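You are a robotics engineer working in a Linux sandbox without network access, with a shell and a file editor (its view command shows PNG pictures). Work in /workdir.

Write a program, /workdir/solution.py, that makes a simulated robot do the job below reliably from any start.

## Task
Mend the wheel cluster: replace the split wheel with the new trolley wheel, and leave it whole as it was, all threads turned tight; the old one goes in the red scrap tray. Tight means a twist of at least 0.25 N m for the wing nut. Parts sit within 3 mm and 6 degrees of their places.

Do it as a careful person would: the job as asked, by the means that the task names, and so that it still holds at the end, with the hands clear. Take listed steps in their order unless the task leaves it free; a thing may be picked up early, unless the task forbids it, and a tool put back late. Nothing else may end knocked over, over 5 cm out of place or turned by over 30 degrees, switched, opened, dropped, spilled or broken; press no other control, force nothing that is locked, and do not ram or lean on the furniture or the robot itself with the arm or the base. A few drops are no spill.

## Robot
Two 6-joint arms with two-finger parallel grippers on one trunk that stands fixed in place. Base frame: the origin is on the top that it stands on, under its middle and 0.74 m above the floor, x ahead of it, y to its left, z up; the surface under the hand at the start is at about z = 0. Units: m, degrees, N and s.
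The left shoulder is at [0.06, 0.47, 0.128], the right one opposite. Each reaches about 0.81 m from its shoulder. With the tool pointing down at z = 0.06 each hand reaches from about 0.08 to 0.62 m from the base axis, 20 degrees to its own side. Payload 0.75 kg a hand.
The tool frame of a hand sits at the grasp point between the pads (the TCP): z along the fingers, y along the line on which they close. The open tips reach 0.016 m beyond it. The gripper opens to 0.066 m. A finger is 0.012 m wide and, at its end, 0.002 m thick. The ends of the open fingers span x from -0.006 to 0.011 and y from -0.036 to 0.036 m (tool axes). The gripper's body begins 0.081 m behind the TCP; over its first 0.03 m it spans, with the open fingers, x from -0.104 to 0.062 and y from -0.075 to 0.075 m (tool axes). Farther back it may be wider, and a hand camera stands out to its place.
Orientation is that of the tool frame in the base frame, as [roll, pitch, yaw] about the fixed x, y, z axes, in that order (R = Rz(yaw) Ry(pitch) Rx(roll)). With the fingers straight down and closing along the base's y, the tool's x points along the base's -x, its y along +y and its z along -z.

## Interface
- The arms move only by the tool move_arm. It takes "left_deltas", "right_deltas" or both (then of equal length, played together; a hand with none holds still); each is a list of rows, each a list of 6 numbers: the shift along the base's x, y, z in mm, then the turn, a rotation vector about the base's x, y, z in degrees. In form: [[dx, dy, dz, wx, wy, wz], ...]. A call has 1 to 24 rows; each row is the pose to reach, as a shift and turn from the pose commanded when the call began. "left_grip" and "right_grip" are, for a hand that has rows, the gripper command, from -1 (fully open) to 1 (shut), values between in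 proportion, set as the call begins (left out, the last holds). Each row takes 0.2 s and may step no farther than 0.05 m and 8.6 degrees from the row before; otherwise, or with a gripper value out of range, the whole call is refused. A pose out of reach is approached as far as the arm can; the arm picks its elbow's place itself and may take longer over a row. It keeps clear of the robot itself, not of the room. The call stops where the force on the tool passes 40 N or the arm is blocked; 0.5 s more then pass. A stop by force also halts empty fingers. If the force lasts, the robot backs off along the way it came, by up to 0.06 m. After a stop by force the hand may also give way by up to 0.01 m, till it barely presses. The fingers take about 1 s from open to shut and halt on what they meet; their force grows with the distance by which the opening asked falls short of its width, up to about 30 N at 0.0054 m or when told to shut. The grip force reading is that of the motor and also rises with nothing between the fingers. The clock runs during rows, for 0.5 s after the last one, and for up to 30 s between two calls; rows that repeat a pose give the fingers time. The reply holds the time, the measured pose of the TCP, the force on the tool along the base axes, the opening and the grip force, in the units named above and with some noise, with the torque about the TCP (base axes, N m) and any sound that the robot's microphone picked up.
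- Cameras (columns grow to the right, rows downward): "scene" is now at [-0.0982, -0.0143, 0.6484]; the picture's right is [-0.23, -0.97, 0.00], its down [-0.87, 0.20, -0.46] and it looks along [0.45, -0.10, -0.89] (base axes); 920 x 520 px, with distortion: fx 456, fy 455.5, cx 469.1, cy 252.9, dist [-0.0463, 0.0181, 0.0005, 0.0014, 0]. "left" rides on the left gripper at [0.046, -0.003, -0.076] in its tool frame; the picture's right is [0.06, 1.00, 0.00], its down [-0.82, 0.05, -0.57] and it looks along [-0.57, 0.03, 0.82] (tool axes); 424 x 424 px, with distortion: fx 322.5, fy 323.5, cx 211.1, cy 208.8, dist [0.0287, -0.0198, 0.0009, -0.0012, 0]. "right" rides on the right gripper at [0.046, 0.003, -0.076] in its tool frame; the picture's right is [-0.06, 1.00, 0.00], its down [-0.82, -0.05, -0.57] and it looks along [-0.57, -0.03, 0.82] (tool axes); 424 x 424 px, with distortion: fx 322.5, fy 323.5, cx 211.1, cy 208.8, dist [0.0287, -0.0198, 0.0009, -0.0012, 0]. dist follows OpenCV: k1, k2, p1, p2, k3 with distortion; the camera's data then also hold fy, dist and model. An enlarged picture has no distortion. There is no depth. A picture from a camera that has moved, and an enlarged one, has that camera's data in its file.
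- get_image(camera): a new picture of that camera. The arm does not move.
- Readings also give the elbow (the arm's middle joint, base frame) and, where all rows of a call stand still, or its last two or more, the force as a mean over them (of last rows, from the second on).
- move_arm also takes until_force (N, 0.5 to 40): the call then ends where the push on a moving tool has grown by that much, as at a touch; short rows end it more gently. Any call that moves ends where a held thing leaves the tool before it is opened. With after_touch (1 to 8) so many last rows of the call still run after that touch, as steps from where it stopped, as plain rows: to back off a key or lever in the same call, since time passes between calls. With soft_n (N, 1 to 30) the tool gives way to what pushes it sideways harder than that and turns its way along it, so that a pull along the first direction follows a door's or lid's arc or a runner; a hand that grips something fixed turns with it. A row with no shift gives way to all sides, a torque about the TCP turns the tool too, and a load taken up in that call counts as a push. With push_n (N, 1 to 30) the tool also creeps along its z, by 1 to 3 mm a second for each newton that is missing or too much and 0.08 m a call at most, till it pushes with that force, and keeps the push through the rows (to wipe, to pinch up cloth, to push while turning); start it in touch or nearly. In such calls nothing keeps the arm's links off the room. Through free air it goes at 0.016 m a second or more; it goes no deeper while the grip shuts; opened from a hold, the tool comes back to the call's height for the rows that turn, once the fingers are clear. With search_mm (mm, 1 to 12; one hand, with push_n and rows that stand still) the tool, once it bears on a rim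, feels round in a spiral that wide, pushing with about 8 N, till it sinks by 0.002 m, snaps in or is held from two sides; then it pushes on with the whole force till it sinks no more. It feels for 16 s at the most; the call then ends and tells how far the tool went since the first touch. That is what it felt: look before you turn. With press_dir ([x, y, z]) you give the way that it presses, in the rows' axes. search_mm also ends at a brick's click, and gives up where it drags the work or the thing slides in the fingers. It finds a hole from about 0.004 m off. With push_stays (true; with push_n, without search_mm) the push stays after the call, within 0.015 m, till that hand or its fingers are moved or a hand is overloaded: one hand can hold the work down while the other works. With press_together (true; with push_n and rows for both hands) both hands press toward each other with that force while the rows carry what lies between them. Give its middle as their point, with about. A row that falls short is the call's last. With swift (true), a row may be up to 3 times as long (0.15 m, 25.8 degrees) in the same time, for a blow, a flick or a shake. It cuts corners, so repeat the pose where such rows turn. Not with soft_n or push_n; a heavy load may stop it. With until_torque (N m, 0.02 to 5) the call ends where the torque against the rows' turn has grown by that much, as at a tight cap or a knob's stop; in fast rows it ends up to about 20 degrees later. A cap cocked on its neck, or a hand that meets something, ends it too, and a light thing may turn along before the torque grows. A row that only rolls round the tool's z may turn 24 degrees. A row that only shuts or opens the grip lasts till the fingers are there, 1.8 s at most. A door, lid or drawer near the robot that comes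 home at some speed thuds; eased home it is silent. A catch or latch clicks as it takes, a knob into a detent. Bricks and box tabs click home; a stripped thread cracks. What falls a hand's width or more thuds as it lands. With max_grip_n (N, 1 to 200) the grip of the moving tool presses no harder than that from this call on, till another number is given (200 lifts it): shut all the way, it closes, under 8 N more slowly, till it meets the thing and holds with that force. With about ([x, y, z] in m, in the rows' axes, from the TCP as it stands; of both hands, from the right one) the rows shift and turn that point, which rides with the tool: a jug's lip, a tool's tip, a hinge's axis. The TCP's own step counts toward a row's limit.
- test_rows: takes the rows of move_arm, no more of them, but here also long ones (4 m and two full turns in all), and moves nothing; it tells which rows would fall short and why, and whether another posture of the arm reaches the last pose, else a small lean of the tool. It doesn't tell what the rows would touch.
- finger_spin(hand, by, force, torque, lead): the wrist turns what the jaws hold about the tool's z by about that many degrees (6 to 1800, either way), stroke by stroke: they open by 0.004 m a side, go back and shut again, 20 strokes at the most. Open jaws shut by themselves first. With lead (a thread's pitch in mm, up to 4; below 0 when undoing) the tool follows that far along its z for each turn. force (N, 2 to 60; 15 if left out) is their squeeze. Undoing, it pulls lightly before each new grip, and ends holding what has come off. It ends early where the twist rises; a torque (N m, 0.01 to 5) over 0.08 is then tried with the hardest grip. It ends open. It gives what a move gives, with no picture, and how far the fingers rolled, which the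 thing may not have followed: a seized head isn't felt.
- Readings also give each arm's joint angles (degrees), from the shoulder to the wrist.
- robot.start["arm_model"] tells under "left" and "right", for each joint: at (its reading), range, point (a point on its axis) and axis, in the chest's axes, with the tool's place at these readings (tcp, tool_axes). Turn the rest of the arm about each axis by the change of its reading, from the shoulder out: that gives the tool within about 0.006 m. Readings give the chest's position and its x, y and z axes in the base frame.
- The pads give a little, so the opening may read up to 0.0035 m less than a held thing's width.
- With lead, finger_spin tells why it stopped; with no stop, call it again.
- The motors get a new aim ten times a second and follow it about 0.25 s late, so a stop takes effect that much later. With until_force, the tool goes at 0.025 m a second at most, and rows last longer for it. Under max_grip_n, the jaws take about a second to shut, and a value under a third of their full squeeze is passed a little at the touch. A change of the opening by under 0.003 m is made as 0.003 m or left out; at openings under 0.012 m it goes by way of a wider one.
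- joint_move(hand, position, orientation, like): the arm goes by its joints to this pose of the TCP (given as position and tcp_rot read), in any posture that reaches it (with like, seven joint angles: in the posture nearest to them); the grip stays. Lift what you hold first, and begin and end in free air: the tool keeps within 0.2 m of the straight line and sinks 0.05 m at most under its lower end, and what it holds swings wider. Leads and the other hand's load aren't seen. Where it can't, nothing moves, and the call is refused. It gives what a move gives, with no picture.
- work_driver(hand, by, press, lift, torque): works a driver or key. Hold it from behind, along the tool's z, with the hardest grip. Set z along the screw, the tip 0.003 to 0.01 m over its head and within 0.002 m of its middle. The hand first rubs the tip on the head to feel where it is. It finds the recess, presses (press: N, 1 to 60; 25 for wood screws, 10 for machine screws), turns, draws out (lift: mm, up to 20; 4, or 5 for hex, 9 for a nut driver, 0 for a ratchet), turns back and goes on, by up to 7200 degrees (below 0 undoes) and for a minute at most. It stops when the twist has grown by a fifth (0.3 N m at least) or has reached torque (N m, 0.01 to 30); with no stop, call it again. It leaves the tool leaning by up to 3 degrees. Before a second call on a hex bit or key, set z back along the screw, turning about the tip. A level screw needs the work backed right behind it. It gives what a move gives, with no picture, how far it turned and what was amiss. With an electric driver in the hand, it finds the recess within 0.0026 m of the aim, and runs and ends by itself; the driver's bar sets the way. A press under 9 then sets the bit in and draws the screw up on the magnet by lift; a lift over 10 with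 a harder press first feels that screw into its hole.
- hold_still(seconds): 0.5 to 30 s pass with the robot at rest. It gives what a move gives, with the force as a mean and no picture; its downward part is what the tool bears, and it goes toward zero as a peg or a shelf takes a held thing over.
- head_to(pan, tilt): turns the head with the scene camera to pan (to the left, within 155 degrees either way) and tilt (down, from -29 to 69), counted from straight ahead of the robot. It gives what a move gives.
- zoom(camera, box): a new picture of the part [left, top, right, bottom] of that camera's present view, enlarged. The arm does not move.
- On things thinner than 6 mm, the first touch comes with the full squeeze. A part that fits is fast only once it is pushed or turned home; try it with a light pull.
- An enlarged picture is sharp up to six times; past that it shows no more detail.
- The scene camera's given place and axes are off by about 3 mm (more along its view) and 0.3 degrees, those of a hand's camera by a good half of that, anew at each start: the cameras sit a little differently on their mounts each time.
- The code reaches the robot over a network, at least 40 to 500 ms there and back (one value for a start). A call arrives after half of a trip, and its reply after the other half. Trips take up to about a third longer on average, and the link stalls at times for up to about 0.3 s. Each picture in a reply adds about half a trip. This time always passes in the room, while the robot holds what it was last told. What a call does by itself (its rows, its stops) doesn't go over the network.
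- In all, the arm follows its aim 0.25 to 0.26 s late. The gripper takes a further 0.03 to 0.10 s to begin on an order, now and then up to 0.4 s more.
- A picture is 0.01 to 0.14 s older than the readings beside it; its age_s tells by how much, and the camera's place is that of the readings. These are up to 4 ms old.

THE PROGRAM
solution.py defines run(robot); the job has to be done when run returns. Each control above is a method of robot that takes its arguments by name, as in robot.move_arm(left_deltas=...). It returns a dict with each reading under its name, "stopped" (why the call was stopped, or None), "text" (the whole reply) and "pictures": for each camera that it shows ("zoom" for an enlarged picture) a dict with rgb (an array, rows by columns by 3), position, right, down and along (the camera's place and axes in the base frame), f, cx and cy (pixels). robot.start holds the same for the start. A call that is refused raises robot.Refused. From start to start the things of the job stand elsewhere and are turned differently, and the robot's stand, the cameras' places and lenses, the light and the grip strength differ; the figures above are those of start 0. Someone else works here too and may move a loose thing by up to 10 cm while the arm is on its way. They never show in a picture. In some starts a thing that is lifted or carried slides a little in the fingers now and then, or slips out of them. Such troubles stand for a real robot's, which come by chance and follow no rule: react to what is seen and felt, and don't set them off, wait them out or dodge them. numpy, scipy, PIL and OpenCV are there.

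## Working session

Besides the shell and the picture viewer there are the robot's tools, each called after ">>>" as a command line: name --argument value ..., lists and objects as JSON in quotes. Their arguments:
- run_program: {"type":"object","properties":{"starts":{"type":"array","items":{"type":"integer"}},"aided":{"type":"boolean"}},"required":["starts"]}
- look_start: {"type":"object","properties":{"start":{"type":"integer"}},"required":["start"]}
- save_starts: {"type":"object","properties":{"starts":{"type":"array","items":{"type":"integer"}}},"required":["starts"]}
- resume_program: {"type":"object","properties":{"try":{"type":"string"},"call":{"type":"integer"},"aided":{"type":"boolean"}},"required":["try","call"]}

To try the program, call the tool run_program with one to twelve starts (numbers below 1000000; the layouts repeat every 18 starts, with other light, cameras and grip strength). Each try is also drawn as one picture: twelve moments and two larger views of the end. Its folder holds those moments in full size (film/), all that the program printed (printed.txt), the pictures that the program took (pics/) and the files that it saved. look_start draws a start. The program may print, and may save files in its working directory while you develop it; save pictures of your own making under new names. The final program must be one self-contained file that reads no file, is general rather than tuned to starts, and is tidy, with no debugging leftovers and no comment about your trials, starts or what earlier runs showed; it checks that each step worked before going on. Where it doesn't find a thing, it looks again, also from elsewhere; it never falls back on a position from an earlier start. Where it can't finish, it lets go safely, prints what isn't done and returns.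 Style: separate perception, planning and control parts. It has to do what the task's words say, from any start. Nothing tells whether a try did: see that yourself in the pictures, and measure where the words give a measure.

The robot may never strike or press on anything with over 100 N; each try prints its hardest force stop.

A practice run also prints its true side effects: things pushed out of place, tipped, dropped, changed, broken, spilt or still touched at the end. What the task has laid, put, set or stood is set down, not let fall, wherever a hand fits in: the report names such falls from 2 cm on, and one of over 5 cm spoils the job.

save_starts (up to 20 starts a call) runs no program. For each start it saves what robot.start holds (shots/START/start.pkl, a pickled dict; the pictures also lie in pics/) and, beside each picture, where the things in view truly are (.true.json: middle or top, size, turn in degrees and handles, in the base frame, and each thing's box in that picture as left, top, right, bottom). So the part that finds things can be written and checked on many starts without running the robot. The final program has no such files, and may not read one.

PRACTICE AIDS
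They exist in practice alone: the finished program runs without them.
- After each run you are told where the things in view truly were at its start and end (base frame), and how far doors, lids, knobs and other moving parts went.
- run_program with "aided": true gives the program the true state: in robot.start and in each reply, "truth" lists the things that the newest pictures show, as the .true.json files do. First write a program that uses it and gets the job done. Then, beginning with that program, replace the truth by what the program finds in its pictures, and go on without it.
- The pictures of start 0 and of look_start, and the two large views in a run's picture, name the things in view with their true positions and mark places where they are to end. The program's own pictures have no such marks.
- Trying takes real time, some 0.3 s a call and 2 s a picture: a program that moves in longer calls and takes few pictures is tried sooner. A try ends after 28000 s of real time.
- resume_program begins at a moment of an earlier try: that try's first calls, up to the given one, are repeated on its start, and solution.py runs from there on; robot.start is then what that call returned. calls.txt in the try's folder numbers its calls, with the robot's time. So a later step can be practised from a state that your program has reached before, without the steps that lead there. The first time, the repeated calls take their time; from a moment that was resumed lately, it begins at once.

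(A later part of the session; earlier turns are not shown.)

```bash
cd /workdir; cat src/c_perception.py src/e_planning.py
```

```text
# ====================================================================== perception

View = namedtuple("View", "picture front behind")     # with the solids before and behind the subject
Edges = namedtuple("Edges", "points normals cues")
Fit = namedtuple("Fit", "pose covariance support count")


class Picture:
    """An undistorted picture with the maps that edges are sought in."""

    def __init__(self, data):
        self.focal = np.array([data["f"], data.get("fy", data["f"])], float)
        self.centre = np.array([data["cx"], data["cy"]], float)
        rgb = np.asarray(data["rgb"], np.float32)
        self.height, self.width = rgb.shape[:2]
        if data.get("dist") is not None:
            lens = np.array([[self.focal[0], 0, self.centre[0]],
                             [0, self.focal[1], self.centre[1]], [0, 0, 1]])
            maps = cv2.initUndistortRectifyMap(lens, np.array(data["dist"], float), None, lens,
                                               (self.width, self.height), cv2.CV_32FC1)
            rgb = cv2.remap(rgb, *maps, cv2.INTER_LINEAR, borderMode=cv2.BORDER_REPLICATE)
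        axes = Rotation.from_matrix(np.column_stack([data["right"], data["down"], data["along"]]))
        self.pose = frame(axes.as_matrix(), data["position"])
        self.rgb = cv2.GaussianBlur(rgb, (0, 0), 0.6)
        total = self.rgb.sum(2) + 25
        self.tones = np.dstack([(self.rgb[..., 0] - self.rgb[..., 2]) / total, 0.2 * np.log(total)])

    def pixels(self, points):
        """Where points that are given in the camera's frame lie in the picture."""
        return points[..., :2] / np.maximum(points[..., 2:], 1e-3) * self.focal + self.centre

    def project(self, points):
        return self.pixels(carry(inv(self.pose), points))

    def holds(self, pixels, margin=3):
        return ((pixels > margin) & (pixels < [self.width - 1 - margin, self.height - 1 - margin])).all(-1)

    def ray(self, pixel):
        return self.pose[:3, :3] @ np.r_[(np.asarray(pixel) - self.centre) / self.focal, 1]

    def scale_at(self, point):
        """Pixels per metre."""
        return self.focal[0] / norm(point - self.pose[:3, 3])

    def colours(self, known):
        """log(red/green), log(green/blue) and log brightness, each against the bare table's."""
        spots = self.project(np.array(list(itertools.product(
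            np.arange(0.05, 0.36, 0.01), np.arange(-0.34, 0.35, 0.01), [0]))))
        spots = tuple(spots[self.holds(spots)].astype(int).T[::-1])
        bare = self.rgb[spots][draw(self, known)[0][spots] < 0]
        white = np.median(bare if len(bare) > 20 else self.rgb.reshape(-1, 3), axis=0)
        red, green, blue = np.log((self.rgb + 4) / (white + 4)).transpose(2, 0, 1)
        return np.dstack([red - green, green - blue, (red + green + blue) / 3])


def sample(image, pixels):
    pixels = np.asarray(pixels, np.float32)
    return cv2.remap(image, pixels[..., 0], pixels[..., 1], cv2.INTER_LINEAR,
                     borderMode=cv2.BORDER_REPLICATE)


def disc(radius):
    return cv2.getStructuringElement(cv2.MORPH_ELLIPSE, (2 * round(radius) + 1,) * 2)


def draw(picture, solids):
    """A map of which solid shows in each pixel (-1: none), and the solids' outlines."""
    labels = np.full((picture.height, picture.width), -1, np.int16)
    to_camera, outlines = inv(picture.pose), {}
    for index in reversed(range(len(solids))):
        seen = carry(to_camera, solids[index].points)
        ahead = seen[:, 2] > 0.012
        if ahead.sum() < 3:
            continue
        pixels = picture.pixels(seen[ahead])
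        hull = cv2.convexHull(pixels.astype(np.float32), returnPoints=False).ravel()
        cv2.fillConvexPoly(labels, np.round(pixels[hull] * 16).astype(np.int32), index, shift=4)
        outlines[index] = solids[index].points[ahead][hull], pixels[hull]
    return labels, outlines


def visible_edges(view, shape, pose, spacing=4.0):
    """Points along the outlines of the shape that should show, in the shape's own frame."""
    picture, solids = view.picture, backdrop(view.front) + moved(shape, pose) + backdrop(view.behind)
    labels, outlines = draw(picture, solids)
    tones = np.array([part.tone for part in solids] + [TONES["table"]])
    found = [(np.zeros((0, 3)), np.zeros((0, 2)), np.zeros((0, 2)))]
    for index, (outline, pixels) in outlines.items():
        if not solids[index].traced:
            continue
        sides = np.roll(pixels, -1, 0) - pixels
        lengths = np.clip(norm(sides, axis=1), 1e-6, 400)
        ends = np.cumsum(lengths)
        count = int(np.clip(ends[-1] / spacing, 12, 400))
        along = (np.arange(count) + 0.5) * ends[-1] / count
        side = np.searchsorted(ends, along)
        share = 1 - (ends[side] - along) / lengths[side]
        points = outline[side] + share[:, None] * (np.roll(outline, -1, 0) - outline)[side]
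        spots = picture.project(points)
        normals = sides[side][:, ::-1] * [1, -1]
        normals /= norm(normals, axis=1, keepdims=True) + 1e-9
        keep = picture.holds(spots, 4)
        points, spots, normals = points[keep], spots[keep], normals[keep]
        inner, outer, clear = (labels[tuple(np.round(spots + d * normals).astype(int).T[::-1])]
                               for d in (-1.2, 1.7, 3.4))
        cues = tones[index] - tones[outer]
        keep = ((inner == index) & ((outer > index) | (outer < 0)) & ((clear > index) | (clear < 0))
                & (norm(cues, axis=1) > 0.075))
        found.append((points[keep], normals[keep], cues[keep]))
    points, normals, cues = (np.vstack(column) for column in zip(*found))
    return Edges(carry(inv(pose), points), normals, cues)


def edge_strength(step, cues):
    """How much of the expected step in tone there is, from -1 to 1."""
    size = norm(cues, axis=-1)
    return np.clip((step * cues).sum(-1) / size / (0.05 + 0.2 * size), -1, 1)


def find_edges(picture, edges, pose, reach):
    """Each point's nearest edge of the expected kind along its normal, and whether it has one."""
    spots = picture.project(carry(pose, edges.points))

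    def profile(image, offsets):
        return sample(image, spots[:, None] + offsets[..., None] * edges.normals[:, None])

    offsets = np.arange(-reach - 1.5, reach + 1.6, 0.5)
    tones = profile(picture.tones, offsets[None])
    steps, offsets = tones[:, :-6] - tones[:, 6:], offsets[3:-3]
    size = norm(edges.cues, axis=1)[:, None]
    score = np.minimum((steps * edges.cues[:, None]).sum(-1) / size, 1.2 * size)
    best = np.argmax(score * np.exp(-0.5 * (offsets / reach) ** 2), axis=1)
    good = edge_strength(steps[np.arange(len(best)), best], edges.cues) > 0.35
    fine = np.arange(-2, 2.1, 0.5)
    colours = profile(picture.rgb, offsets[best][:, None] + fine)
    ramp = (colours * (colours[:, :1] - colours[:, -1:])).sum(2)
    weights = np.maximum(-np.diff(ramp), 0) ** 2
    shift = offsets[best] + weights @ (fine[:-1] + 0.25) / (weights.sum(1) + 1e-9)
    return spots + shift[:, None] * edges.normals, good


def edge_errors(picture, edges, targets, pose):
    """The pixels from each point to its edge, and how a change of the pose moves the point."""
    to_camera = inv(picture.pose) @ pose
    seen = carry(to_camera, edges.points)
    pull = edges.normals * picture.focal / seen[:, 2:]
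    pull = np.c_[pull, -(pull * seen[:, :2]).sum(1) / seen[:, 2]] @ to_camera[:3, :3]
    return ((targets - picture.pixels(seen)) * edges.normals).sum(1), np.c_[pull, np.cross(edges.points, pull)]


def refine(views, shape, pose, prior, sigma, first_reach=7):
    """Fit a shape's pose to the edges in the views. sigma is the prior's spread in its own axes."""
    for reach in [*np.geomspace(first_reach, 2, round(3 * np.log(first_reach / 2)) + 1), 2]:
        sets = [(view.picture, visible_edges(view, shape, pose)) for view in views]
        sets = [(picture, edges, *find_edges(picture, edges, pose, reach))
                for picture, edges in sets if len(edges.points) >= 12]
        if not sets:
            return Fit(pose, np.diag(sigma ** 2), 0.0, 0)
        good = np.concatenate([entry[3] for entry in sets])
        for _ in range(4):
            errors, slopes = map(np.concatenate, zip(*(edge_errors(*entry[:3], pose) for entry in sets)))
            weights = good / (1 + (errors / (0.3 * reach)) ** 2) / (0.45 * reach) ** 2
            covariance = inv(slopes.T @ (slopes * weights[:, None]) + np.diag(sigma ** -2.0))
            off_prior = gap(inv(prior) @ pose, np.eye(4))
            pose = pose @ nudge(covariance @ (slopes.T @ (weights * errors) - off_prior / sigma ** 2))
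    matched = good & (np.abs(errors) < 1.2)
    return Fit(pose, covariance, matched.mean(), int(matched.sum()))


def rough_poses(view, shape, guesses, reach):
    """Slide each guess over the picture by up to reach; return (match, guess), the best first."""
    picture = view.picture
    span = reach * picture.scale_at(guesses[0][:3, 3])
    stride = max(2.0, span / 20)
    blurred = cv2.GaussianBlur(picture.tones, (0, 0), 0.7 * stride)
    slope = np.stack(np.gradient(blurred, axis=(1, 0)), axis=2) * -2.5 * stride
    ticks = np.arange(-np.ceil(span / stride), np.ceil(span / stride) + 1) * stride
    shifts = np.stack(np.meshgrid(ticks, ticks), -1).reshape(-1, 2)
    matches = []
    for guess in guesses:
        edges = visible_edges(view, shape, guess)
        edges = Edges(*(column[::1 + len(column) // 160] for column in edges))
        if len(edges.points) < 12:
            continue
        points = carry(guess, edges.points)
        spots = np.round(picture.project(points)[None] + shifts[:, None]).astype(int)
        inside = picture.holds(spots, 0)
        spots[~inside] = 0
        steps = (slope[spots[..., 1], spots[..., 0]] * edges.normals[..., None]).sum(2)
        scores = (edge_strength(steps, edges.cues) * inside).mean(1)
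        depth = np.median(carry(inv(picture.pose), points)[:, 2])
        for _ in range(2):
            best = shifts[np.argmax(scores)]
            shift = picture.pose[:3, :2] @ (best / picture.focal) * depth
            matches.append((scores.max(), frame(origin=shift) @ guess, guess))
            scores[norm(shifts - best, axis=1) < 4 * stride] = -1
    return [match[1:] for match in sorted(matches, key=lambda match: -match[0])]


def merit(fit):
    return fit.count * fit.support ** 2


def locate(views, shape, guesses, sigma, reach, tries=3, first_reach=7):
    """Search for a shape within reach of each of the guessed poses; return the best fit."""
    fits = [Fit(guesses[0], np.diag(sigma ** 2), 0.0, 0)]
    for view in views:
        for start, guess in rough_poses(view, shape, guesses, reach)[:tries]:
            fits.append(refine(views, shape, start, guess, sigma, first_reach))
    return max(fits, key=merit)


def attitudes(kind):
    """The ways in which a kind of thing may lie, as frames about its middle."""
    step = 30 if kind.radius < 0.05 else 15
    spins = range(0, kind.period, step) if kind.period else [0]
    ways = [level(yaw=spin) for spin in spins]
    for angle in kind.leans[1:]:
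        if kind is NUT:
            spins = (-20, 0, 20) if angle == 90 else (0,)
        ways += [level(yaw=side) @ pitched(angle) @ level(yaw=spin)
                 for side in range(0, 360, 60 if kind is PLATE else 30) for spin in spins]
    return [way @ level(z=-kind.middle) for way in ways]


def identify(views, kind, point, reach):
    """Fit a thing that lies in any way with its middle near a point."""
    guesses = [frame(origin=point) @ way for way in attitudes(kind)]
    loose = len(kind.leans) > 1
    sigma = spread(reach / MM / 2, 20) if loose else spread((30, 30, 4), (0.3, 0.3, 15))
    first_reach = max(7, 0.16 * kind.radius * views[0].picture.scale_at(point))
    return locate(views, kind.shape, guesses, sigma, reach, 10 if loose else 4, first_reach)


def colour_patches(picture, kind, known):
    """The middles of patches in a kind's colour that no known solid accounts for, largest first."""
    alike = [i for i, part in enumerate(known) if part.tone in {own.tone for own in kind.shape}]
    explained = cv2.dilate(np.isin(draw(picture, known)[0], alike).astype(np.uint8), disc(3))
    mask = cv2.inRange(picture.colours(known), *kind.colour) * (explained == 0)
    _, _, stats, middles = cv2.connectedComponentsWithStats(cv2.morphologyEx(mask, cv2.MORPH_CLOSE, disc(2)))
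    areas = stats[1:, cv2.CC_STAT_AREA]
    return [middles[1 + i] for i in np.argsort(-areas) if areas[i] >= 5]


def darkest_wheel(picture, cluster):
    """The stud that carries the split wheel, whose tyre is far darker than the good ones."""
    angles = np.radians(np.r_[np.arange(-130, 131, 10)])
    ring = np.c_[0.025 * np.cos(angles), 0.025 * np.sin(angles), np.full(len(angles), 0.0595)]
    rings = [picture.project(carry(cluster @ stud_frame(index), ring)) for index in range(3)]
    return int(np.argmin(np.median(sample(picture.tones, rings)[..., 1], axis=1)))


# ======================================================================== planning

Plan = namedtuple("Plan", "pose grip cost")
# Where a part is to go. entry: the height of what it has to be threaded on, or None.
Place = namedtuple("Place", "pose entry")

NO_PLAN = Plan(None, None, np.inf)
WANTED_ROOM = np.array([2, 6, 14]) * MM       # round the fingertips, the fingers and the body
TRAVEL_HEIGHT = 0.044                         # clears any loose part, wherever it may lie
TURNING_HEIGHT = WING_TIPS.height + WING_TIPS.pad[2]
HALF_SWEEP = 105


def crowding(relief, pose, opening):
    """The cost of how little room the hand has at a pose; infinite if it would touch."""
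    room = np.array([relief.room(carry(pose, points)) for points in hand_points(opening)])
    return np.inf if room.min() < 0 else 3 * np.maximum(1 - room / WANTED_ROOM, 0).sum()


def strain(arm, pose, slack=8):
    """The cost of the arm's posture at and over a pose; infinite if out of reach."""
    cost = 0.0
    for height in (0, 0.05):
        goal = raised(pose, height)
        joints = arm.joints_for(goal)
        bend = joints[2] - arm.chain.straight_elbow
        if (apart(goal, arm.calibration.tool(joints))[0] > MM or bend < 18
                or (np.abs(joints - arm.chain.limits.mean(1)) > np.ptp(arm.chain.limits, axis=1) / 2 - slack).any()):
            return np.inf
        cost += max(0, 45 - bend) / 40 + abs(joints - arm.joints)[5] / 500
    near_failures = sum(distance < 0.02 and angle < 20 for distance, angle in map(partial(apart, pose), arm.failures))
    return cost + 4 * near_failures


def best_plan(arm, relief, options):
    """The cheapest of some plans, counting in room and posture."""
    options = [plan._replace(cost=plan.cost + crowding(relief, plan.pose, plan.grip.opening)) for plan in options]
    best = NO_PLAN
    for plan in sorted(options, key=lambda plan: plan.cost)[:60]:
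        if plan.cost >= best.cost:
            break
        best = min(best, plan._replace(cost=plan.cost + strain(arm, plan.pose)), key=lambda plan: plan.cost)
    return best


def tip_rise(relief, pose, grip):
    """How much higher the hand has to be for its fingertips to touch nothing."""
    tips = carry(pose, hand_points(grip.opening)[0])
    return max(0, (relief.under(tips)[:, 0] - tips[:, 2]).max() + 0.3 * MM)


def closing_yaws(arm, thing, grip):
    """The headings of the hand with which its fingers close level on the thing, and their costs."""
    if grip.axis is not None:
        across = thing.pose[:3, grip.axis]
        return [(bearing(across) + side, 0) for side in (90, -90) if abs(across[2]) < 0.55]
    if lean(thing.pose) > 6:
        return [(bearing(thing.pose[:3, 2]) + side, 0) for side in (0, 180)]
    if thing.kind is PLATE:         # best with one of its arms in full view of the camera
        return [(heading(thing.pose) + turn, float(turn % 120 > 0)) for turn in range(0, 360, 20)]
    return [(heading(arm.tool) + turn, 0) for turn in range(0, 360, 15)]


def plan_grasp(arm, world, thing):
    relief, options, axis = world.relief(thing), [], thing.pose[:3, 2]
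    for grip in thing.kind.grips:
        contact = carry(thing.pose, [0, 0, grip.height])
        for yaw, cost in closing_yaws(arm, thing, grip):
            aligned = -np.degrees(np.arctan2(axis @ level(yaw=yaw)[:3, 0], axis[2]))
            for pitch in {*range(-40, 41, 10), float(np.clip(aligned, -25, 25))}:
                pose = pointing_down(contact, yaw) @ pitched(pitch) @ frame(origin=np.negative(grip.pad))
                rise = tip_rise(relief, pose, grip)
                if rise < FINGER_REACH - grip.pad[2] - 2.5 * MM:
                    options.append(Plan(raised(pose, rise), grip,
                                        grip.cost + cost + abs(pitch - aligned) / 12 + rise / (4 * MM)))
    return best_plan(arm, relief, options)


def plan_place(arm, world, thing, hold, grip, place):
    """The tool's pose for setting a thing down; hold is the thing's pose in the tool's frame.

    On the table, a thing that is held askew is brought as near upright as the hand can lean.
    """
    now = pointing_down((0, 0, 0), heading(arm.tool)) @ hold
    tilt, askew = lean(now), inv(upright(now)) @ now
    if place.entry and thing.kind is PLATE:
        yaws = [(heading(place.pose) + turn, 3.0 * (turn > 0)) for turn in (0, 120, 240)]
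    else:
        yaws = [(heading(upright(now)) + turn, 0) for turn in range(0, 360, 15)]
    relief, options = world.relief(thing), []
    for left in [0] if place.entry else np.arange(0, tilt + 1, 5):
        lying = between(np.eye(4), askew, left / max(tilt, 1))
        lying = raised(lying, -carry(lying, corners(thing.kind.shape))[:, 2].min())
        for yaw, cost in yaws:
            pose = level(*place.pose[:3, 3], yaw) @ lying @ inv(hold)
            slant, rise = 180 - lean(pose), tip_rise(relief, pose, grip)
            if slant < (27 if place.entry else 48) and rise < 10 * MM:
                options.append(Plan(raised(pose, rise), grip, cost + left / 4 + slant / 40 + rise / (2 * MM)))
    return best_plan(arm, relief, options)


def free_places(arm, world, thing, near, kept=()):
    """Places on the bare table for a thing: first those that are roomy and near a point.

    kept: (point, radius) of patches that are to stay free.
    """
    bare = (world.relief(thing).heights <= 0).astype(np.uint8)
    points = Relief.cell_points()[::5, ::5].reshape(-1, 3)
    room = cv2.distanceTransform(bare, cv2.DIST_L2, 5)[::5, ::5].ravel() * Relief.CELL
    for point, radius in [*kept, *world.taken]:
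        room = np.minimum(room, norm(points - point, axis=1) - radius)
    room -= thing.kind.radius
    reach = norm((points - arm.chain.shoulder)[:, :2], axis=1)
    usable = ((room > 0.012) & (reach > 0.2) & (reach < 0.53) & (points[:, 0] > 0.07)
              & (np.abs(points[:, 1]) < 0.42) & (norm(points, axis=1) > 0.17))
    costs = norm((points - near)[:, :2], axis=1) + np.maximum(reach - 0.42, 0) + 8 * np.maximum(0.03 - room, 0)
    return [Place(level(*point), None) for point in points[usable][np.argsort(costs[usable])]]


def sweep_middle(arm, world, nut):
    """The heading about which the hand has most room to swing to and fro over a nut."""
    relief = world.relief(nut)
    place = [*nut.pose[:2, 3], NUT_SEAT + TURNING_HEIGHT]
    yaws = np.arange(0, 360, 15)
    room = np.array([min(crowding(relief, pointing_down(place, yaw), WING_TIPS.opening), 20) for yaw in yaws])
    wrist = np.abs(wrap(arm.joints_for(pointing_down(place, 0))[5] + yaws))
    costs = [room[np.abs(wrap(yaws - yaw)) <= HALF_SWEEP].sum() for yaw in yaws] + wrist / 100
    return yaws[np.argmin(np.where(wrist < 168 - HALF_SWEEP, costs, np.inf))]


def plan_turning_grip(nut, middle, sense):
    """The grip on a nut's wing tips that lies farthest back in the sweep.

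    To do it up, the fingers take it deeper, where they bear more twist, once it is on its thread.
    """
    yaw = middle + wrap(heading(nut.pose) - middle + 12 * sense, 180) - 12 * sense
    x, y, z = nut.pose[:3, 3]
    deeper = 1.3 * MM if sense < 0 and z < THREAD_TOP - THREAD_PITCH else 0
    return Plan(pointing_down((x, y, max(z, NUT_SEAT) + TURNING_HEIGHT - deeper), yaw), WING_TIPS, 0.0)


def viewpoints(arm, world, point, height):
    """Tool poses from which the camera sees a point; the first three look from well apart."""
    relief, found = world.relief(), []
    leeway = 0.003 if arm.calibration.views else 0.022
    for yaw in range(0, 360, 15):
        place = point + level(yaw=yaw)[:3, :3] @ [0.6 * height, 0, height]
        outward = (place - arm.chain.shoulder) * [1, 1, 0]
        pose = pointing_down(place - outward * max(0, 1 - 0.52 / norm(outward)), yaw)
        seen = carry(inv(pose @ arm.calibration.mount), point)
        near_by = [level(*shift) @ pose for shift in itertools.product((-leeway, leeway), repeat=2)]
        if (norm(seen[:2]) < 0.4 * seen[2] and all(crowding(relief, other, FULL_OPENING) < 4 for other in near_by)
                and strain(arm, pose) < 4):
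            found.append((arm.joints_for(pose)[5], pose))
    if len(found) < 3:
        return [pose for _, pose in found]
    wrist = np.array([angle for angle, _ in found])

    def spacing(trio):
        return np.minimum(np.abs(np.diff(wrist[list(trio)])), 85).prod() ** 0.5 - 0.1 * np.abs(wrist[list(trio)]).max()

    trio = max(itertools.combinations(np.argsort(wrist), 3), key=spacing)
    trio = min(trio, trio[::-1], key=lambda order: abs(wrist[order[0]] - arm.joints[5]))
    return [found[i][1] for i in [*trio, *(i for i in range(0, len(found), 3) if i not in trio)]]


def straight(start, end, pace, turn=None):
    """Poses along a line; turn is the change of heading, where that is not the shortest one."""
    turn = wrap(heading(end) - heading(start)) if turn is None else turn
    unturned = frame(level(yaw=-turn)[:3, :3] @ end[:3, :3], end[:3, 3])
    distance, tilt = apart(unturned, start)
    count = int(np.ceil(max(distance / pace, np.hypot(turn, tilt) / 7, 1e-3)))
    poses = [between(start, unturned, (i + 1) / count) for i in range(count)]
    return [frame(level(yaw=turn * (i + 1) / count)[:3, :3] @ pose[:3, :3], pose[:3, 3]) for i, pose in enumerate(poses)]


def arched(relief, track, points):
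    """The track, lifted so that points that ride with the tool pass over all that is low.

    It rises on the spot, and comes down at its end as far as there is room to spare.
    """
    poses, start = np.array(track), track[0]
    heights, ceiling = poses[:, 2, 3].copy(), max(poses[:, 2, 3].max(), 0.11) + 0.07
    for index, pose in enumerate(poses):
        spots = carry(pose, points)
        needed = pose[2, 3] + np.maximum(relief.under(spots)[:, -1], TRAVEL_HEIGHT) - spots[:, 2]
        heights[index] = needed[needed < ceiling].max(initial=pose[2, 3])
    end = raised(track[-1], heights[-1] - track[-1][2, 3])
    arch = np.minimum(np.maximum.accumulate(heights), np.maximum.accumulate(heights[::-1])[::-1])
    poses[:, 2, 3] = np.max([arch, np.r_[arch[1:], 0], np.r_[0, arch[:-1]]], axis=0)
    return straight(start, poses[0], 0.012) + list(poses[1:]) + straight(poses[-1], end, 0.015)


def plan_route(arm, relief, goal, opening, load):
    """Poses that lead from the tool, over and round everything, to a little above goal.

    load: points of what the hand holds, in the tool's frame.
    """
    start, points = arm.tool, np.vstack([*hand_points(opening), load])
    change = arm.joints_for(goal) - arm.joints
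    turn = change[5] - change[0]
    turn += wrap(heading(goal) - heading(start) - turn)
    _, y, z = (start + goal)[:3, 3] / 2
    tracks = [straight(start, goal, 0.02, turn)]
    for hub in (goal[:3, 3], start[:3, 3], (0.21, y, z), (0.23, arm.side * 0.2, z)):
        before, after = frame(start[:3, :3], hub), frame(goal[:3, :3], hub)
        tracks.append(straight(start, before, 0.02) + straight(before, after, 0.02, turn)
                      + straight(after, goal, 0.02))
    routes = []
    for track in tracks:
        route = arched(relief, [start] + track, points)
        intrusions = np.array([relief.intrusions(carry(pose, points)) for pose in route])
        if intrusions[:, 0].max() <= intrusions[0, 0]:
            closeness = np.count_nonzero(intrusions, axis=1).sum()
            routes.append((len(route) + 2 * closeness + max(pose[2, 3] for pose in route) / 0.004, route))
    for _, route in sorted(routes, key=lambda entry: entry[0]):
        if arm.path(route) is not None:
            return route
    raise NoWay("there is no clear way for the hand")


def load_points(kind, hold):
    """Points that fill a held thing, in the tool's frame."""
    ticks = np.linspace(-1, 1, 3 + 2 * int(kind.radius / 0.012)) * kind.radius
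    top = corners(kind.shape)[:, 2].max()
    return carry(hold, [(x, y, z) for x in ticks for y in ticks for z in (0, top)
                        if np.hypot(x, y) < 1.02 * kind.radius])
```

```bash
cd /workdir; cat src/d_arm_model.py; cat dev/tail.py dev/drop.py dev/off.py dev/lg.py dev/land.py
```

```text
# ======================================================================= arm model

class Chain:
    """The nominal kinematics of an arm: the poses that its readings and commands speak of.

    The arms are mirror images; joints are counted here so that they turn alike in both.
    """

    def __init__(self, start, hand):
        model = start["arm_model"][hand]
        self.used = [i for i, (low, high) in enumerate(model["range"]) if low < high]
        self.senses = np.array([1, 1, 1, 1, 1, 1] if hand == "left" else [-1, 1, 1, -1, 1, -1])
        chest = frame(np.transpose(start["chest axes"]), start["chest position"])
        self.rest = self.counted(model["at"])
        self.limits = np.sort(np.array(model["range"])[self.used] * self.senses[:, None])
        self.points = carry(chest, np.array(model["point"])[self.used])
        axes = np.array(model["axis"])[self.used] @ chest[:3, :3].T * self.senses[:, None]
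        self.axes = axes / norm(axes, axis=1, keepdims=True)
        tool_axes = Rotation.from_matrix(np.transpose(model["tool_axes"])).as_matrix()
        self.tool = chest @ frame(tool_axes, model["tcp"])
        self.shoulder = self.points[1]
        upper, fore = self.points[2] - self.points[1], self.points[4] - self.points[2]
        self.straight_elbow = self.rest[2] - np.degrees(np.arccos(upper @ fore / norm(upper) / norm(fore)))

    def counted(self, readings):
        return np.array(readings)[self.used] * self.senses

    def links(self, joints):
        """The tool's pose, and a point on each joint's axis and its direction."""
        pose, points, axes = np.eye(4), [], []
        for point, axis, turn in zip(self.points, self.axes, np.radians(joints - self.rest)):
            points.append(carry(pose, point))
            axes.append(pose[:3, :3] @ axis)
            rotation = rotation_by(axis * turn)
            pose = pose @ frame(rotation, point - rotation @ point)
        return pose @ self.tool, np.array(points), np.array(axes)

    def pose(self, joints):
        return self.links(joints)[0]

    def jacobian(self, joints):
        pose, points, axes = self.links(joints)
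        return np.vstack([np.cross(axes, pose[:3, 3] - points).T, axes.T])

    def levers(self, joints):
        """How far the weight of the arm hangs out from the shoulder and from the elbow."""
        _, points, _ = self.links(joints)
        upper, fore = points[2] - points[1], points[4] - points[2]
        outward = (upper + fore)[:2] / norm((upper + fore)[:2])
        return np.array([1.7 * upper[:2] @ outward + fore[:2] @ outward, fore[:2] @ outward])

    def solve(self, goal, joints, forward=None):
        """The joints near the given ones that put the tool at goal, or as near as it gets."""
        joints = np.array(joints, float)
        for _ in range(25):
            error = gap(goal, (forward or self.pose)(joints))
            if norm(error) < 2e-5:
                break
            jacobian = self.jacobian(joints)
            step = np.degrees(np.linalg.solve(jacobian.T @ jacobian + 1e-5 * np.eye(6), jacobian.T @ error))
            joints += step / max(1, np.abs(step[:5]).max() / 20)
            joints[2] = max(joints[2], self.straight_elbow + 5)
        return joints


class Calibration:
    """Where the tool and its camera truly are for given joint readings.

    The unknowns are six joint offsets, the flex of shoulder and elbow, the place of the arm's
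    foot and the camera's place on its mount. They are fitted to views of the cluster, whose
    frame thereby becomes the world's, and to views of the fingers. What error remains is taken
    up by `correction`, which the latest view of the cluster sets.
    """

    SIGMA = np.r_[np.radians([3, 3, 3, 4, 4, 3, 1.5, 1.5]), spread(8, 0.2), spread(2, 0.3)]

    def __init__(self, chain, mount):
        self.chain, self.given_mount = chain, mount
        self.values = np.zeros(len(self.SIGMA))
        self.views, self.finger_views = [], []
        self.correction = np.eye(4)

    def tool(self, joints):
        return self.correction @ self._tool(joints, self.values)

    @property
    def mount(self):
        return self._mount(self.values)

    def _tool(self, joints, values):
        offsets = values[:6].copy()
        offsets[1:3] += values[6:8] * self.chain.levers(joints)
        return nudge(values[8:14]) @ self.chain.pose(joints + np.degrees(offsets))

    def _mount(self, values):
        return nudge(values[14:]) @ self.given_mount

    def add_view(self, joints, seen, covariance, cluster):
        """seen: the cluster's pose in the camera's frame."""
        floor = np.diag(spread(0.2, 0.06) ** 2)
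        self.views.append((joints, seen, np.linalg.cholesky(inv(covariance + floor)).T, cluster))
        self._solve()

    def add_fingers(self, seen, covariance):
        """seen: the tool's pose in the camera's frame."""
        floor = np.diag(spread(0.3, 0.4) ** 2)
        self.finger_views.append((seen, np.linalg.cholesky(inv(covariance + floor)).T))
        self._solve()

    def _solve(self):
        def misfit(scaled):
            values = scaled * self.SIGMA
            rows = [scaled]
            for joints, seen, weight, cluster in self.views:
                camera = self._tool(joints, values) @ self._mount(values)
                rows.append(weight @ gap(inv(camera @ seen) @ cluster, np.eye(4)))
            for seen, weight in self.finger_views:
                rows.append(weight @ gap(self._mount(values) @ seen, np.eye(4)))
            return np.concatenate(rows)

        result = least_squares(misfit, self.values / self.SIGMA, max_nfev=4)
        self.values = result.x * self.SIGMA
# ---------------- development logging
import sys, os, pickle, time, traceback, glob
sys.path.insert(0,'/workdir/dev')
from dbg import overlay, bgr
np.set_printoptions(precision=1,suppress=True,linewidth=200)
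RESUME=None; HOOK=None
class D: n=0; t=0; truth=[]; f=None; depth=0; job=None; log=[]; lastfit=None
def dbg(*a): print('%4d %6.1f'%(D.n,D.t),' '*D.depth,*a,file=D.f,flush=True)
class Rec:
    def __init__(s,r): s.r=r; s.Refused=r.Refused; s.start=r.start
    def __getattr__(s,n):
        def f(**k):
            try: o=getattr(s.r,n)(**k)
            except s.Refused as e: dbg('REFUSED',n,e); raise
            D.n+=1; D.t=o.get('time',D.t); D.truth=o.get('truth',D.truth)
            D.log.append((D.n,n,k,{a:b for a,b in o.items() if a!='pictures'}))
            extra=[l for l in o['text'].split('\n') if l and not l.startswith(('left','right','chest','head','time','taken','stops so'))] if n in('move_arm','joint_move') else []
            if o.get('stopped') or extra: dbg('STOP' if o.get('stopped') else 'TEXT',n,o.get('stopped'),'' if extra==[o.get('stopped')] else extra)
            return o
        return f
def pz(p): return 'None' if p is None else '(%.1f %.1f %.1f h%.1f l%.1f)'%(*(p[:3,3]*1000),heading(p),min(lean(p),180-lean(p)))
def tru(th):
    if th.pose is None: return ''
    nm={id(NUT):'wing nut',id(PLATE):'star plate',id(WHEEL):'trolley wheel',id(SPLIT_WHEEL):'split wheel',id(TRAY):'scrap tray'}[id(th.kind)]
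    c=carry(th.pose,{'wing nut':(0,0,.01),'star plate':(-.015,0,.0105),'scrap tray':(0,0,.015)}.get(nm,(0,0,.014)))
    cl=[t for t in D.truth if t['name']==nm]
    if not cl: return ''
    fix=getattr(D,'fix',np.eye(4)); t=min(cl,key=lambda t:norm(carry(fix,t['centre'])-c))
    return 'truth-est %s yaw %s tilt %s'%((carry(fix,t['centre'])-c)*1000,t['yaw'],t['tilt'])
def hook(cls,name,after=None,enter=True):
    fn=getattr(cls,name)
    def w(self,*a,**k):
        ds=' '.join(x.hand if isinstance(x,Arm) else x.name if isinstance(x,Thing) else pz(x) if isinstance(x,np.ndarray) and x.shape==(4,4) else pz(x.pose) if isinstance(x,Place) else '%.1f'%x if isinstance(x,(int,float)) else '' for x in a)
        if enter: dbg(name,ds)
        D.depth+=enter
        try: r=fn(self,*a,**k)
        except Trouble as e:
            if not getattr(e,'told',0): dbg('!!',name,ds,type(e).__name__,e); e.told=1
            raise
        finally: D.depth-=enter
        if after: dbg('' if enter else name+' '+ds,'->',after(self,r,*a))
        return r
    setattr(cls,name,w)
_locate,_refine=locate,refine
def save_ov(tag,views,shape,fit):
    im=[overlay(globals(),v,shape,fit.pose,sc=1.5 if v.picture.width<500 else 1) for v in views]
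    cv2.imwrite('ov/%04d_%s.jpg'%(D.n,tag),np.hstack(im),[1,88])
def locate(views,shape,*a,**k):
    D.inloc=1; f=_locate(views,shape,*a,**k); D.inloc=0; D.k=getattr(D,'k',0)+1
    dbg('locate %.2f %d'%(f.support,f.count),pz(f.pose)); save_ov('loc%d'%D.k,views,shape,f); return f
def refine(views,shape,pose,*a,**k):
    f=_refine(views,shape,pose,*a,**k)
    if not getattr(D,'inloc',0) and len(shape)>15: g=gap(f.pose,pose); dbg('cluster %.2f %d'%(f.support,f.count),g[:3]*1000,np.degrees(g[3:]).round(2).tolist()); save_ov('clu',views,shape,f)
    return f
def _fc(s,r):
    sp=[t for t in D.truth if t['name']=='star plate']
    if sp:
        C=level(*sp[0]['centre'][:2],0,sp[0]['yaw']+90)@level(.015); C[:2,3]=np.round(C[:2,3]/.005)*.005; D.fix=s.world.cluster@inv(C)
    return pz(s.world.cluster),r
hook(Eyes,'find_cluster',_fc); hook(Eyes,'find',lambda s,r,t:pz(t.pose)+tru(t)); hook(Eyes,'examine')
hook(Eyes,'track',lambda s,r,a,t:pz(t.pose)+tru(t),False)
hook(Eyes,'track_held',lambda s,r,a:'hold '+pz(s.hands.held.hold)+' '+pz(s.hands.held.thing.pose)+tru(s.hands.held.thing),False)
hook(Hands,'travel',lambda s,r,a,*x:pz(a.tool),False); hook(Hands,'shut',lambda s,r,g:'%.1f'%(s.out.opening*1000),False)
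hook(Arm,'settle',lambda s,r,g,*x:'%s'%(gap(g,s.tool)[:3]*1000),False); hook(Arm,'slide',lambda s,r,g,*x:'%s %s F %s'%(r,gap(g,s.tool)[:3]*1000,s.reading('contact_force')),False); hook(Arm,'back_off',lambda s,r:pz(s.tool),False)
for _n in 'pick put unscrew screw_down'.split(): hook(Job,_n)
hook(Job,'turn',lambda s,r,a,n,x:'%s j6 %.1f M %.2f open %.1f z %.1f F %s %s'%(r,a.joints[5],a.twist,a.opening*1000,a.tool[2,3]*1000,a.reading('contact_force'),tru(n)),False)
def state(job):
    return dict(things=[{k:v for k,v in vars(t).items() if k!='kind'} for t in job.world.things],cluster=job.world.cluster,clutter=job.world.clutter,axle=job.axle,hc=job.eyes.head_correction,fix=getattr(D,'fix',np.eye(4)),
        out=job.hands.out and job.hands.out.hand,split=getattr(job.world,'split_stud',0),
        held=job.hands.held and (job.hands.held.thing.name,job.hands.held.hold,tuple(job.hands.held.grip),job.hands.held.width),
        arms=[dict(own={k:getattr(a,k) for k in('aim','adrift','bias','friction')},cal={k:v for k,v in vars(a.calibration).items() if k!='chain'}) for a in job.hands.arms])
def restore(job,s):
    for t,d in zip(job.world.things,s['things']): vars(t).update(d)
    job.world.set_cluster(s['cluster'],s['split']); job.world.clutter=s['clutter']; job.axle=s['axle']; job.eyes.head_correction=s['hc']; D.fix=s['fix']
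    for a,d in zip(job.hands.arms,s['arms']):
        vars(a).update(d['own']); vars(a.calibration).update(d['cal'])
        if a.hand==s['out']: job.hands.out=a
    by={t.name:t for t in job.world.things}
    if s['held']: job.hands.held=Held(by[s['held'][0]],s['held'][1],Grip(*s['held'][2]),s['held'][3])
_run=run; _steps=Job.steps; _init=Job.__init__
def _steps2(job):
    D.job=job; st=_steps(job)
    def wrapped(i,what,action):
        def f():
            if i: pickle.dump(dict(state(job),step=i,start=D.start),open('state/%d.pkl'%D.n,'wb'))
            D.step=i; dbg('==',what); return action()
        return f
    st=[(w,t,wrapped(i,w,a)) for i,(w,t,a) in enumerate(st)]
    if RESUME: restore(job,D.state); job.eyes.link.readings=D.now; st=st[D.state['step']:]; D.step=D.state['step']
    return HOOK(job,st) if HOOK else st
Job.steps=_steps2
def run(robot):
    os.makedirs('ov',exist_ok=True); os.makedirs('state',exist_ok=True); D.f=open('dbg.txt','w'); rb=Rec(robot); t0=time.time()
    if RESUME:
        D.state=pickle.load(open('/workdir/runs/%s/state/%d.pkl'%RESUME,'rb')); D.now=robot.start; rb.start=D.state['start']; D.n=RESUME[1]
    D.start=rb.start
    out=sys.stdout; import io; sys.stdout=buf=io.StringIO()
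    try: _run(rb)
    except Exception: traceback.print_exc(file=D.f); raise
    finally:
        sys.stdout=out; lines=buf.getvalue().split('\n'); print(sum(l.startswith('Done') for l in lines),'done;',' | '.join(l.strip()[:70] for l in lines if l and not l.startswith('Done')))
        dbg('END real %.0f cpu %.0f'%(time.time()-t0,time.process_time())); pickle.dump(D.log,open('log.pkl','wb'))
# ---- deliberate drops, for practising the recovery
PDROP=0.5; EARLY=0.6; SEED=0; ONLY=None
_play=Arm.play; _travel=Hands.travel; _steady=Job.steady
class DR: on=False; done=set(); rng=None
def travel(self,arm,goal,*a):
    if DR.rng is None: DR.rng=np.random.default_rng(SEED+int(abs(D.start['left_position'][0]*1e4+D.start['right_position'][2]*1e6+D.start['left_position'][1]*1e8)))
    if self.held and D.step not in DR.done:
        DR.done.add(D.step); DR.on=DR.rng.random()<PDROP and (ONLY is None or D.step in ONLY)
    try: return _travel(self,arm,goal,*a)
    finally: DR.on=False
def play(self,aims,opening=None):
    if DR.on and len(aims)>8:
        DR.on=False
        k=int(DR.rng.integers(3,7)) if DR.rng.random()<EARLY else int(DR.rng.integers(3,len(aims)-3))
        _play(self,aims[:k]); w=self.opening
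        self.send([[0]*6],min(.066,w+.012)); self.send([[0]*6]*2,min(.066,w+.012))
        th=D.job.hands.held.thing; p=self.tool@D.job.hands.held.hold
        self.send([[0]*6],0)
        nm=th.name.rstrip(' 123').replace('new','trolley'); cl=[t for t in D.truth if t['name']==nm]
        dbg('DROP',th.name,pz(p),'open %.1f'%(self.opening*1000),[(t['centre'],t['yaw'],t['tilt']) for t in sorted(cl,key=lambda t:norm(np.array(t['centre'])[:2]-p[:2,3]))[:1]])
        raise Trouble('dropped')
    return _play(self,aims,opening)
def steady(self,thing,trouble):
    _steady(self,thing,trouble); pickle.dump(dict(state(self),step=D.step,start=D.start),open('state/%d.pkl'%D.n,'wb'))
Arm.play=play; Hands.travel=travel; Job.steady=steady
"""Offline: rebuild the job at a saved state, with the readings of a later call."""
import sys,pickle,glob,os
sys.path.insert(0,'/workdir/dev')
src=''.join(open(f).read() for f in sorted(glob.glob('/workdir/src/*.py')))
exec(compile(src+'\n'+open('/workdir/dev/tail.py').read(),'sol','exec'))
class Fake:
    Refused=RuntimeError
def load(run,call,at=None):
    s=pickle.load(open(f'/workdir/runs/{run}/state/{call}.pkl','rb')); r=Fake(); r.start=s['start']; D.f=sys.stdout
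    job=Job(r); restore(job,s); L=pickle.load(open(f'/workdir/runs/{run}/log.pkl','rb'))
    job.eyes.link.readings=[o for n,c,k,o in L if n<=(at or call) and 'left_position' in o][-1]
    return job
import pickle,sys,numpy as np
np.set_printoptions(precision=1,suppress=True,linewidth=200)
run,a,b=sys.argv[1],int(sys.argv[2]),int(sys.argv[3]); nm=sys.argv[4] if len(sys.argv)>4 else 'wing nut'
L=pickle.load(open(f'/workdir/runs/{run}/log.pkl','rb'))
for n,c,k,o in L:
    if not a<=n<=b or 'left_position' not in o: continue
    h='right' if 'right_deltas' in k or k.get('hand')=='right' else 'left'
    p=np.array(o[h+'_position'])
    t=[t for t in o.get('truth',[]) if t['name']==nm]
    t=min(t,key=lambda t:np.linalg.norm(np.array(t['centre'])-p)) if t else None
    d=k.get(h+'_deltas',[[0]*6])
    print(n,'%.1f'%o['time'],c[:5],len(d),np.array(d[-1]),'g',round(k.get(h+'_grip',9),2),p*1000,'F',o[h+'_contact_force'],'Mz',o[h+'_moment'][2],'op %.1f'%(o[h+'_opening']*1000),t and (np.array(t['centre'])*1000,t['yaw'],t['tilt']),o.get('stopped') or '')
import pickle,re,glob,sys,numpy as np
from collections import Counter
C=Counter()
for run in sorted(sum((glob.glob(f'/workdir/runs/{p}*') for p in sys.argv[1:]),[])):
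    L={n:o for n,c,k,o in pickle.load(open(run+'/log.pkl','rb'))}
    st=[t['centre'] for t in L[min(L)]['truth'] if t['name']=='trolley wheel' and t['centre'][2]>.03]+[t['centre'] for t in L[min(L)]['truth'] if t['name']=='split wheel']
    st=np.array(st)[:,:2]; input_=False
    for l in open(run+'/dbg.txt'):
        if ' put ' in l: input_=' 73.0 ' in l.split(')')[0]
        if input_ and ' slide ' in l:
            n=int(l.split()[0]); input_=False; r=[]
            for m in (n-1,n,n+1):
                ts=[t for t in L[m]['truth'] if t['name']=='wing nut' and t['centre'][2]>.079]
                if not ts: r.append('fell'); continue
                t=max(ts,key=lambda t:t['centre'][2]); d=np.array(t['centre'][:2])-st; d=d[np.argmin(np.linalg.norm(d,axis=1))]
                r.append('%.1f/%d/%d'%(np.linalg.norm(d)*1000,round(t['centre'][2]*1000),t['tilt']))
            C[tuple(r[1:])+('STOP' if '!!' in l else '',)]+=1
for k,v in sorted(C.items()): print(v,k)
```

```bash
cd /workdir; python3 dev/land.py 020 021 022; cat dev/st.py | head -30; grep -n "put left\|put right" -A14 runs/021_start210/dbg.txt | grep -A14 " 73.0 " | cut -c1-190 | head -50
```

```text
16 ('0.0/83/0', '0.0/83/0', '')
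2 ('0.0/83/0', '0.0/83/0', 'STOP')
1 ('0.0/83/2', '0.0/83/0', '')
14 ('0.0/84/1', '0.0/83/0', '')
1 ('0.0/84/2', '0.0/83/0', '')
1 ('0.0/84/3', '0.0/83/0', '')
4 ('0.0/85/1', '0.0/83/0', '')
1 ('0.0/85/2', '0.0/83/0', '')
2 ('0.0/86/1', '0.0/83/0', '')
1 ('0.0/87/1', '0.0/83/0', '')
10 ('1.0/85/1', '0.0/83/0', '')
1 ('1.0/85/2', '0.0/83/0', '')
2 ('1.4/85/1', '0.0/83/0', '')
1 ('1.4/85/2', '0.0/83/0', '')
1 ('1.4/92/31', '6.7/86/5', '')
1 ('2.0/85/1', 'fell', '')
1 ('2.2/85/1', '0.0/83/0', '')
1 ('2.2/85/1', '3.2/84/8', '')
1 ('2.2/85/1', '4.5/84/10', '')
1 ('2.2/85/1', '4.5/85/8', '')
1 ('2.2/85/2', '0.0/83/0', '')
1 ('3.0/85/0', 'fell', '')
import pickle,sys,numpy as np
np.set_printoptions(precision=2,suppress=True,linewidth=200)
sys.path.insert(0,'/workdir/dev')
run,a,b=sys.argv[1],int(sys.argv[2]),int(sys.argv[3])
import glob
G={}; exec(''.join(open(f).read() for f in sorted(glob.glob('/workdir/src/*.py'))),G)
S=pickle.load(open(sorted(glob.glob(f'/workdir/runs/{run}/state/*.pkl'))[0],'rb'))['start']
from scipy.spatial.transform import Rotation
L=pickle.load(open(f'/workdir/runs/{run}/log.pkl','rb'))
ch={h:G['Chain'](S,h) for h in('left','right')}
for n,c,k,o in L:
    if not a<=n<=b or 'left_position' not in o: continue
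    h='right' if 'right_deltas' in k or k.get('hand')=='right' else 'left'
    P=G['frame'](Rotation.from_euler('xyz',o[h+'_tcp_rot'],degrees=True).as_matrix(),o[h+'_position'])
    j=ch[h].solve(P,ch[h].counted(o[h+'_joint angles']))
    d=np.array(k.get(h+'_deltas',[[0]*6]))
    print(n,len(d),P[:3,3]*1000,j,'lead',d[-2,:3] if len(d)>1 else '','end',d[-1,:3],'F',o[h+'_contact_force'])
367: 389  849.5  put left (182.9 63.7 73.0 h179.9 l0.0) (184.7 63.8 91.7 h-164.9 l1.3)
368- 390  851.8   settle (184.7 63.8 98.7 h-164.9 l1.3) 0.0 -> [-0.2  0.  -1. ]
369- 391  851.8   cluster 0.93 403 [-0.1 -0.5  0.2] [-0.14, -0.11, -0.03]
370- 391  851.8   locate 1.00 68 (183.2 63.9 81.0 h15.0 l0.3)
371- 391  851.8   track_held left -> hold (2.2 0.1 18.6 h180.0 l1.1) (183.2 63.9 81.0 h15.0 l0.3)truth-est [-0.4 -0.2  1. ] yaw -75.0 tilt 1
372- 397  861.1   settle (184.8 63.9 98.7 h-165.0 l1.1) 0.0 -> [ 0.2  0.2 -0.1]
373- 398  863.4   slide (184.8 63.9 91.7 h-165.0 l1.1)  0.0 -> True [-0.8  0.6 -0.7] F [-0.2 -0.1 -1.1]
374- 400  866.9   travel left (185.5 63.4 92.2 h-165.0 l1.2) 0.1 -> (186.1 63.7 126.9 h-165.0 l1.1)
375- 401  866.9   cluster 0.95 492 [ 0.3  1.2 -0.7] [0.37, 0.22, 0.09]
376- 401  866.9   locate 0.97 63 (182.5 64.0 72.4 h15.0 l0.7)
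377- 401  866.9   track left wing nut 1 -> (182.5 64.0 72.4 h15.0 l0.0)truth-est [ 0.4 -0.3  0.6] yaw -75.0 tilt 0
378- 401  866.9  == tighten wing nut 1
379- 401  866.9  screw_down wing nut 1
380- 402  869.7   travel left (182.9 63.7 93.0 h-165.0 l0.0) 0.1 -> (183.6 63.3 124.0 h-164.8 l0.2)
381- 403  869.7   cluster 0.95 497 [-0.1 -0.2  0.1] [0.01, 0.0, 0.03]
--
483: 510 1071.5  put left (272.9 115.5 73.0 h59.9 l0.0) (271.4 114.7 91.6 h30.4 l1.5)
484- 511 1073.8   settle (271.4 114.7 98.6 h30.4 l1.5) 0.0 -> [-0.   0.4  1. ]
485- 512 1073.8   cluster 0.95 405 [-0.   0.3 -0.2] [0.03, 0.04, -0.03]
486- 512 1073.8   locate 0.98 64 (272.8 115.0 79.1 h30.5 l0.4)
487- 512 1073.8   track_held left -> hold (1.9 0.5 18.7 h0.0 l1.3) (272.8 115.0 79.1 h30.5 l0.4)truth-est [0.1 0.6 0.9] yaw -59.0 tilt 1
488- 517 1082.0   settle (271.4 114.8 98.7 h30.5 l1.3) 0.0 -> [-0.   0.2 -0.5]
489- 518 1084.5   slide (271.4 114.8 91.7 h30.5 l1.3)  0.0 -> True [ 0.2 -0.7 -0.6] F [ 0.3 -0.3 -0.3]
490- 520 1088.0   travel left (271.3 115.1 92.3 h30.5 l1.2) 0.1 -> (270.7 115.2 125.5 h30.7 l1.2)
491- 521 1088.0   cluster 0.96 439 [ 0.1 -0.2 -0.1] [0.1, -0.21, -0.01]
492- 521 1088.0   locate 0.95 63 (272.9 115.6 71.5 h32.3 l0.7)
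493- 521 1088.0   track left wing nut 2 -> (272.9 115.6 71.5 h32.3 l0.0)truth-est [0.  0.  1.5] yaw -57.0 tilt 0
494- 521 1088.0  == tighten wing nut 2
495- 521 1088.0  screw_down wing nut 2
496- 523 1096.8   travel left (272.9 115.5 93.0 h-147.7 l0.0) 0.1 -> (273.8 114.0 125.3 h-147.8 l0.4)
497- 524 1096.8   cluster 0.99 311 [-0.4  0.5 -0.4] [0.04, 0.08, -0.12]
--
600: 638 1310.4  put left (272.8 11.6 73.0 h-60.1 l0.0) (275.2 12.8 91.4 h-149.4 l0.8)
601- 640 1314.2   settle (275.2 12.8 98.4 h-149.4 l0.8) 0.0 -> [-0.4 -0.  -0.9]
602- 641 1314.2   cluster 0.95 280 [-0.1 -0.3 -0.2] [-0.01, 0.0, 0.0]
603- 641 1314.2   locate 0.96 65 (273.4 12.0 80.9 h30.5 l0.3)
604- 641 1314.2   track_held left -> hold (2.7 -0.0 18.6 h-179.9 l0.9) (273.4 12.0 80.9 h30.5 l0.3)truth-est [ 0.4 -0.5  1.1] yaw -59.0 tilt 1
605- 649 1326.8   settle (275.1 12.7 98.7 h-149.4 l0.9) 0.0 -> [0.1 0.1 0.4]
606- 650 1329.2   slide (275.1 12.7 91.7 h-149.4 l0.9)  0.0 -> True [ 0.4 -0.4 -0.8] F [-3.7  7.6 -3.3]
607- 652 1332.6   travel left (275.2 11.7 92.4 h-149.4 l0.8) 0.1 -> (276.1 10.6 122.9 h-149.4 l0.8)
608- 653 1332.6   cluster 0.95 346 [ 0.5 -0.1  1.2] [-0.12, -0.07, -0.05]
609- 653 1332.6   locate 0.88 58 (272.8 11.5 71.5 h30.4 l0.2)
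610- 653 1332.6   track left wing nut 3 -> (272.8 11.5 71.5 h30.4 l0.0)truth-est [-0.   0.1  1.5] yaw -60.0 tilt 0
611- 653 1332.6  == tighten wing nut 3
612- 653 1332.6  screw_down wing nut 3
613- 654 1335.6   travel left (272.8 11.6 93.0 h-149.6 l0.0) 0.1 -> (273.4 11.4 123.8 h-149.7 l0.2)
614- 655 1335.6   cluster 0.96 348 [-0.2  0.5 -1.2] [0.07, 0.01, 0.03]
```

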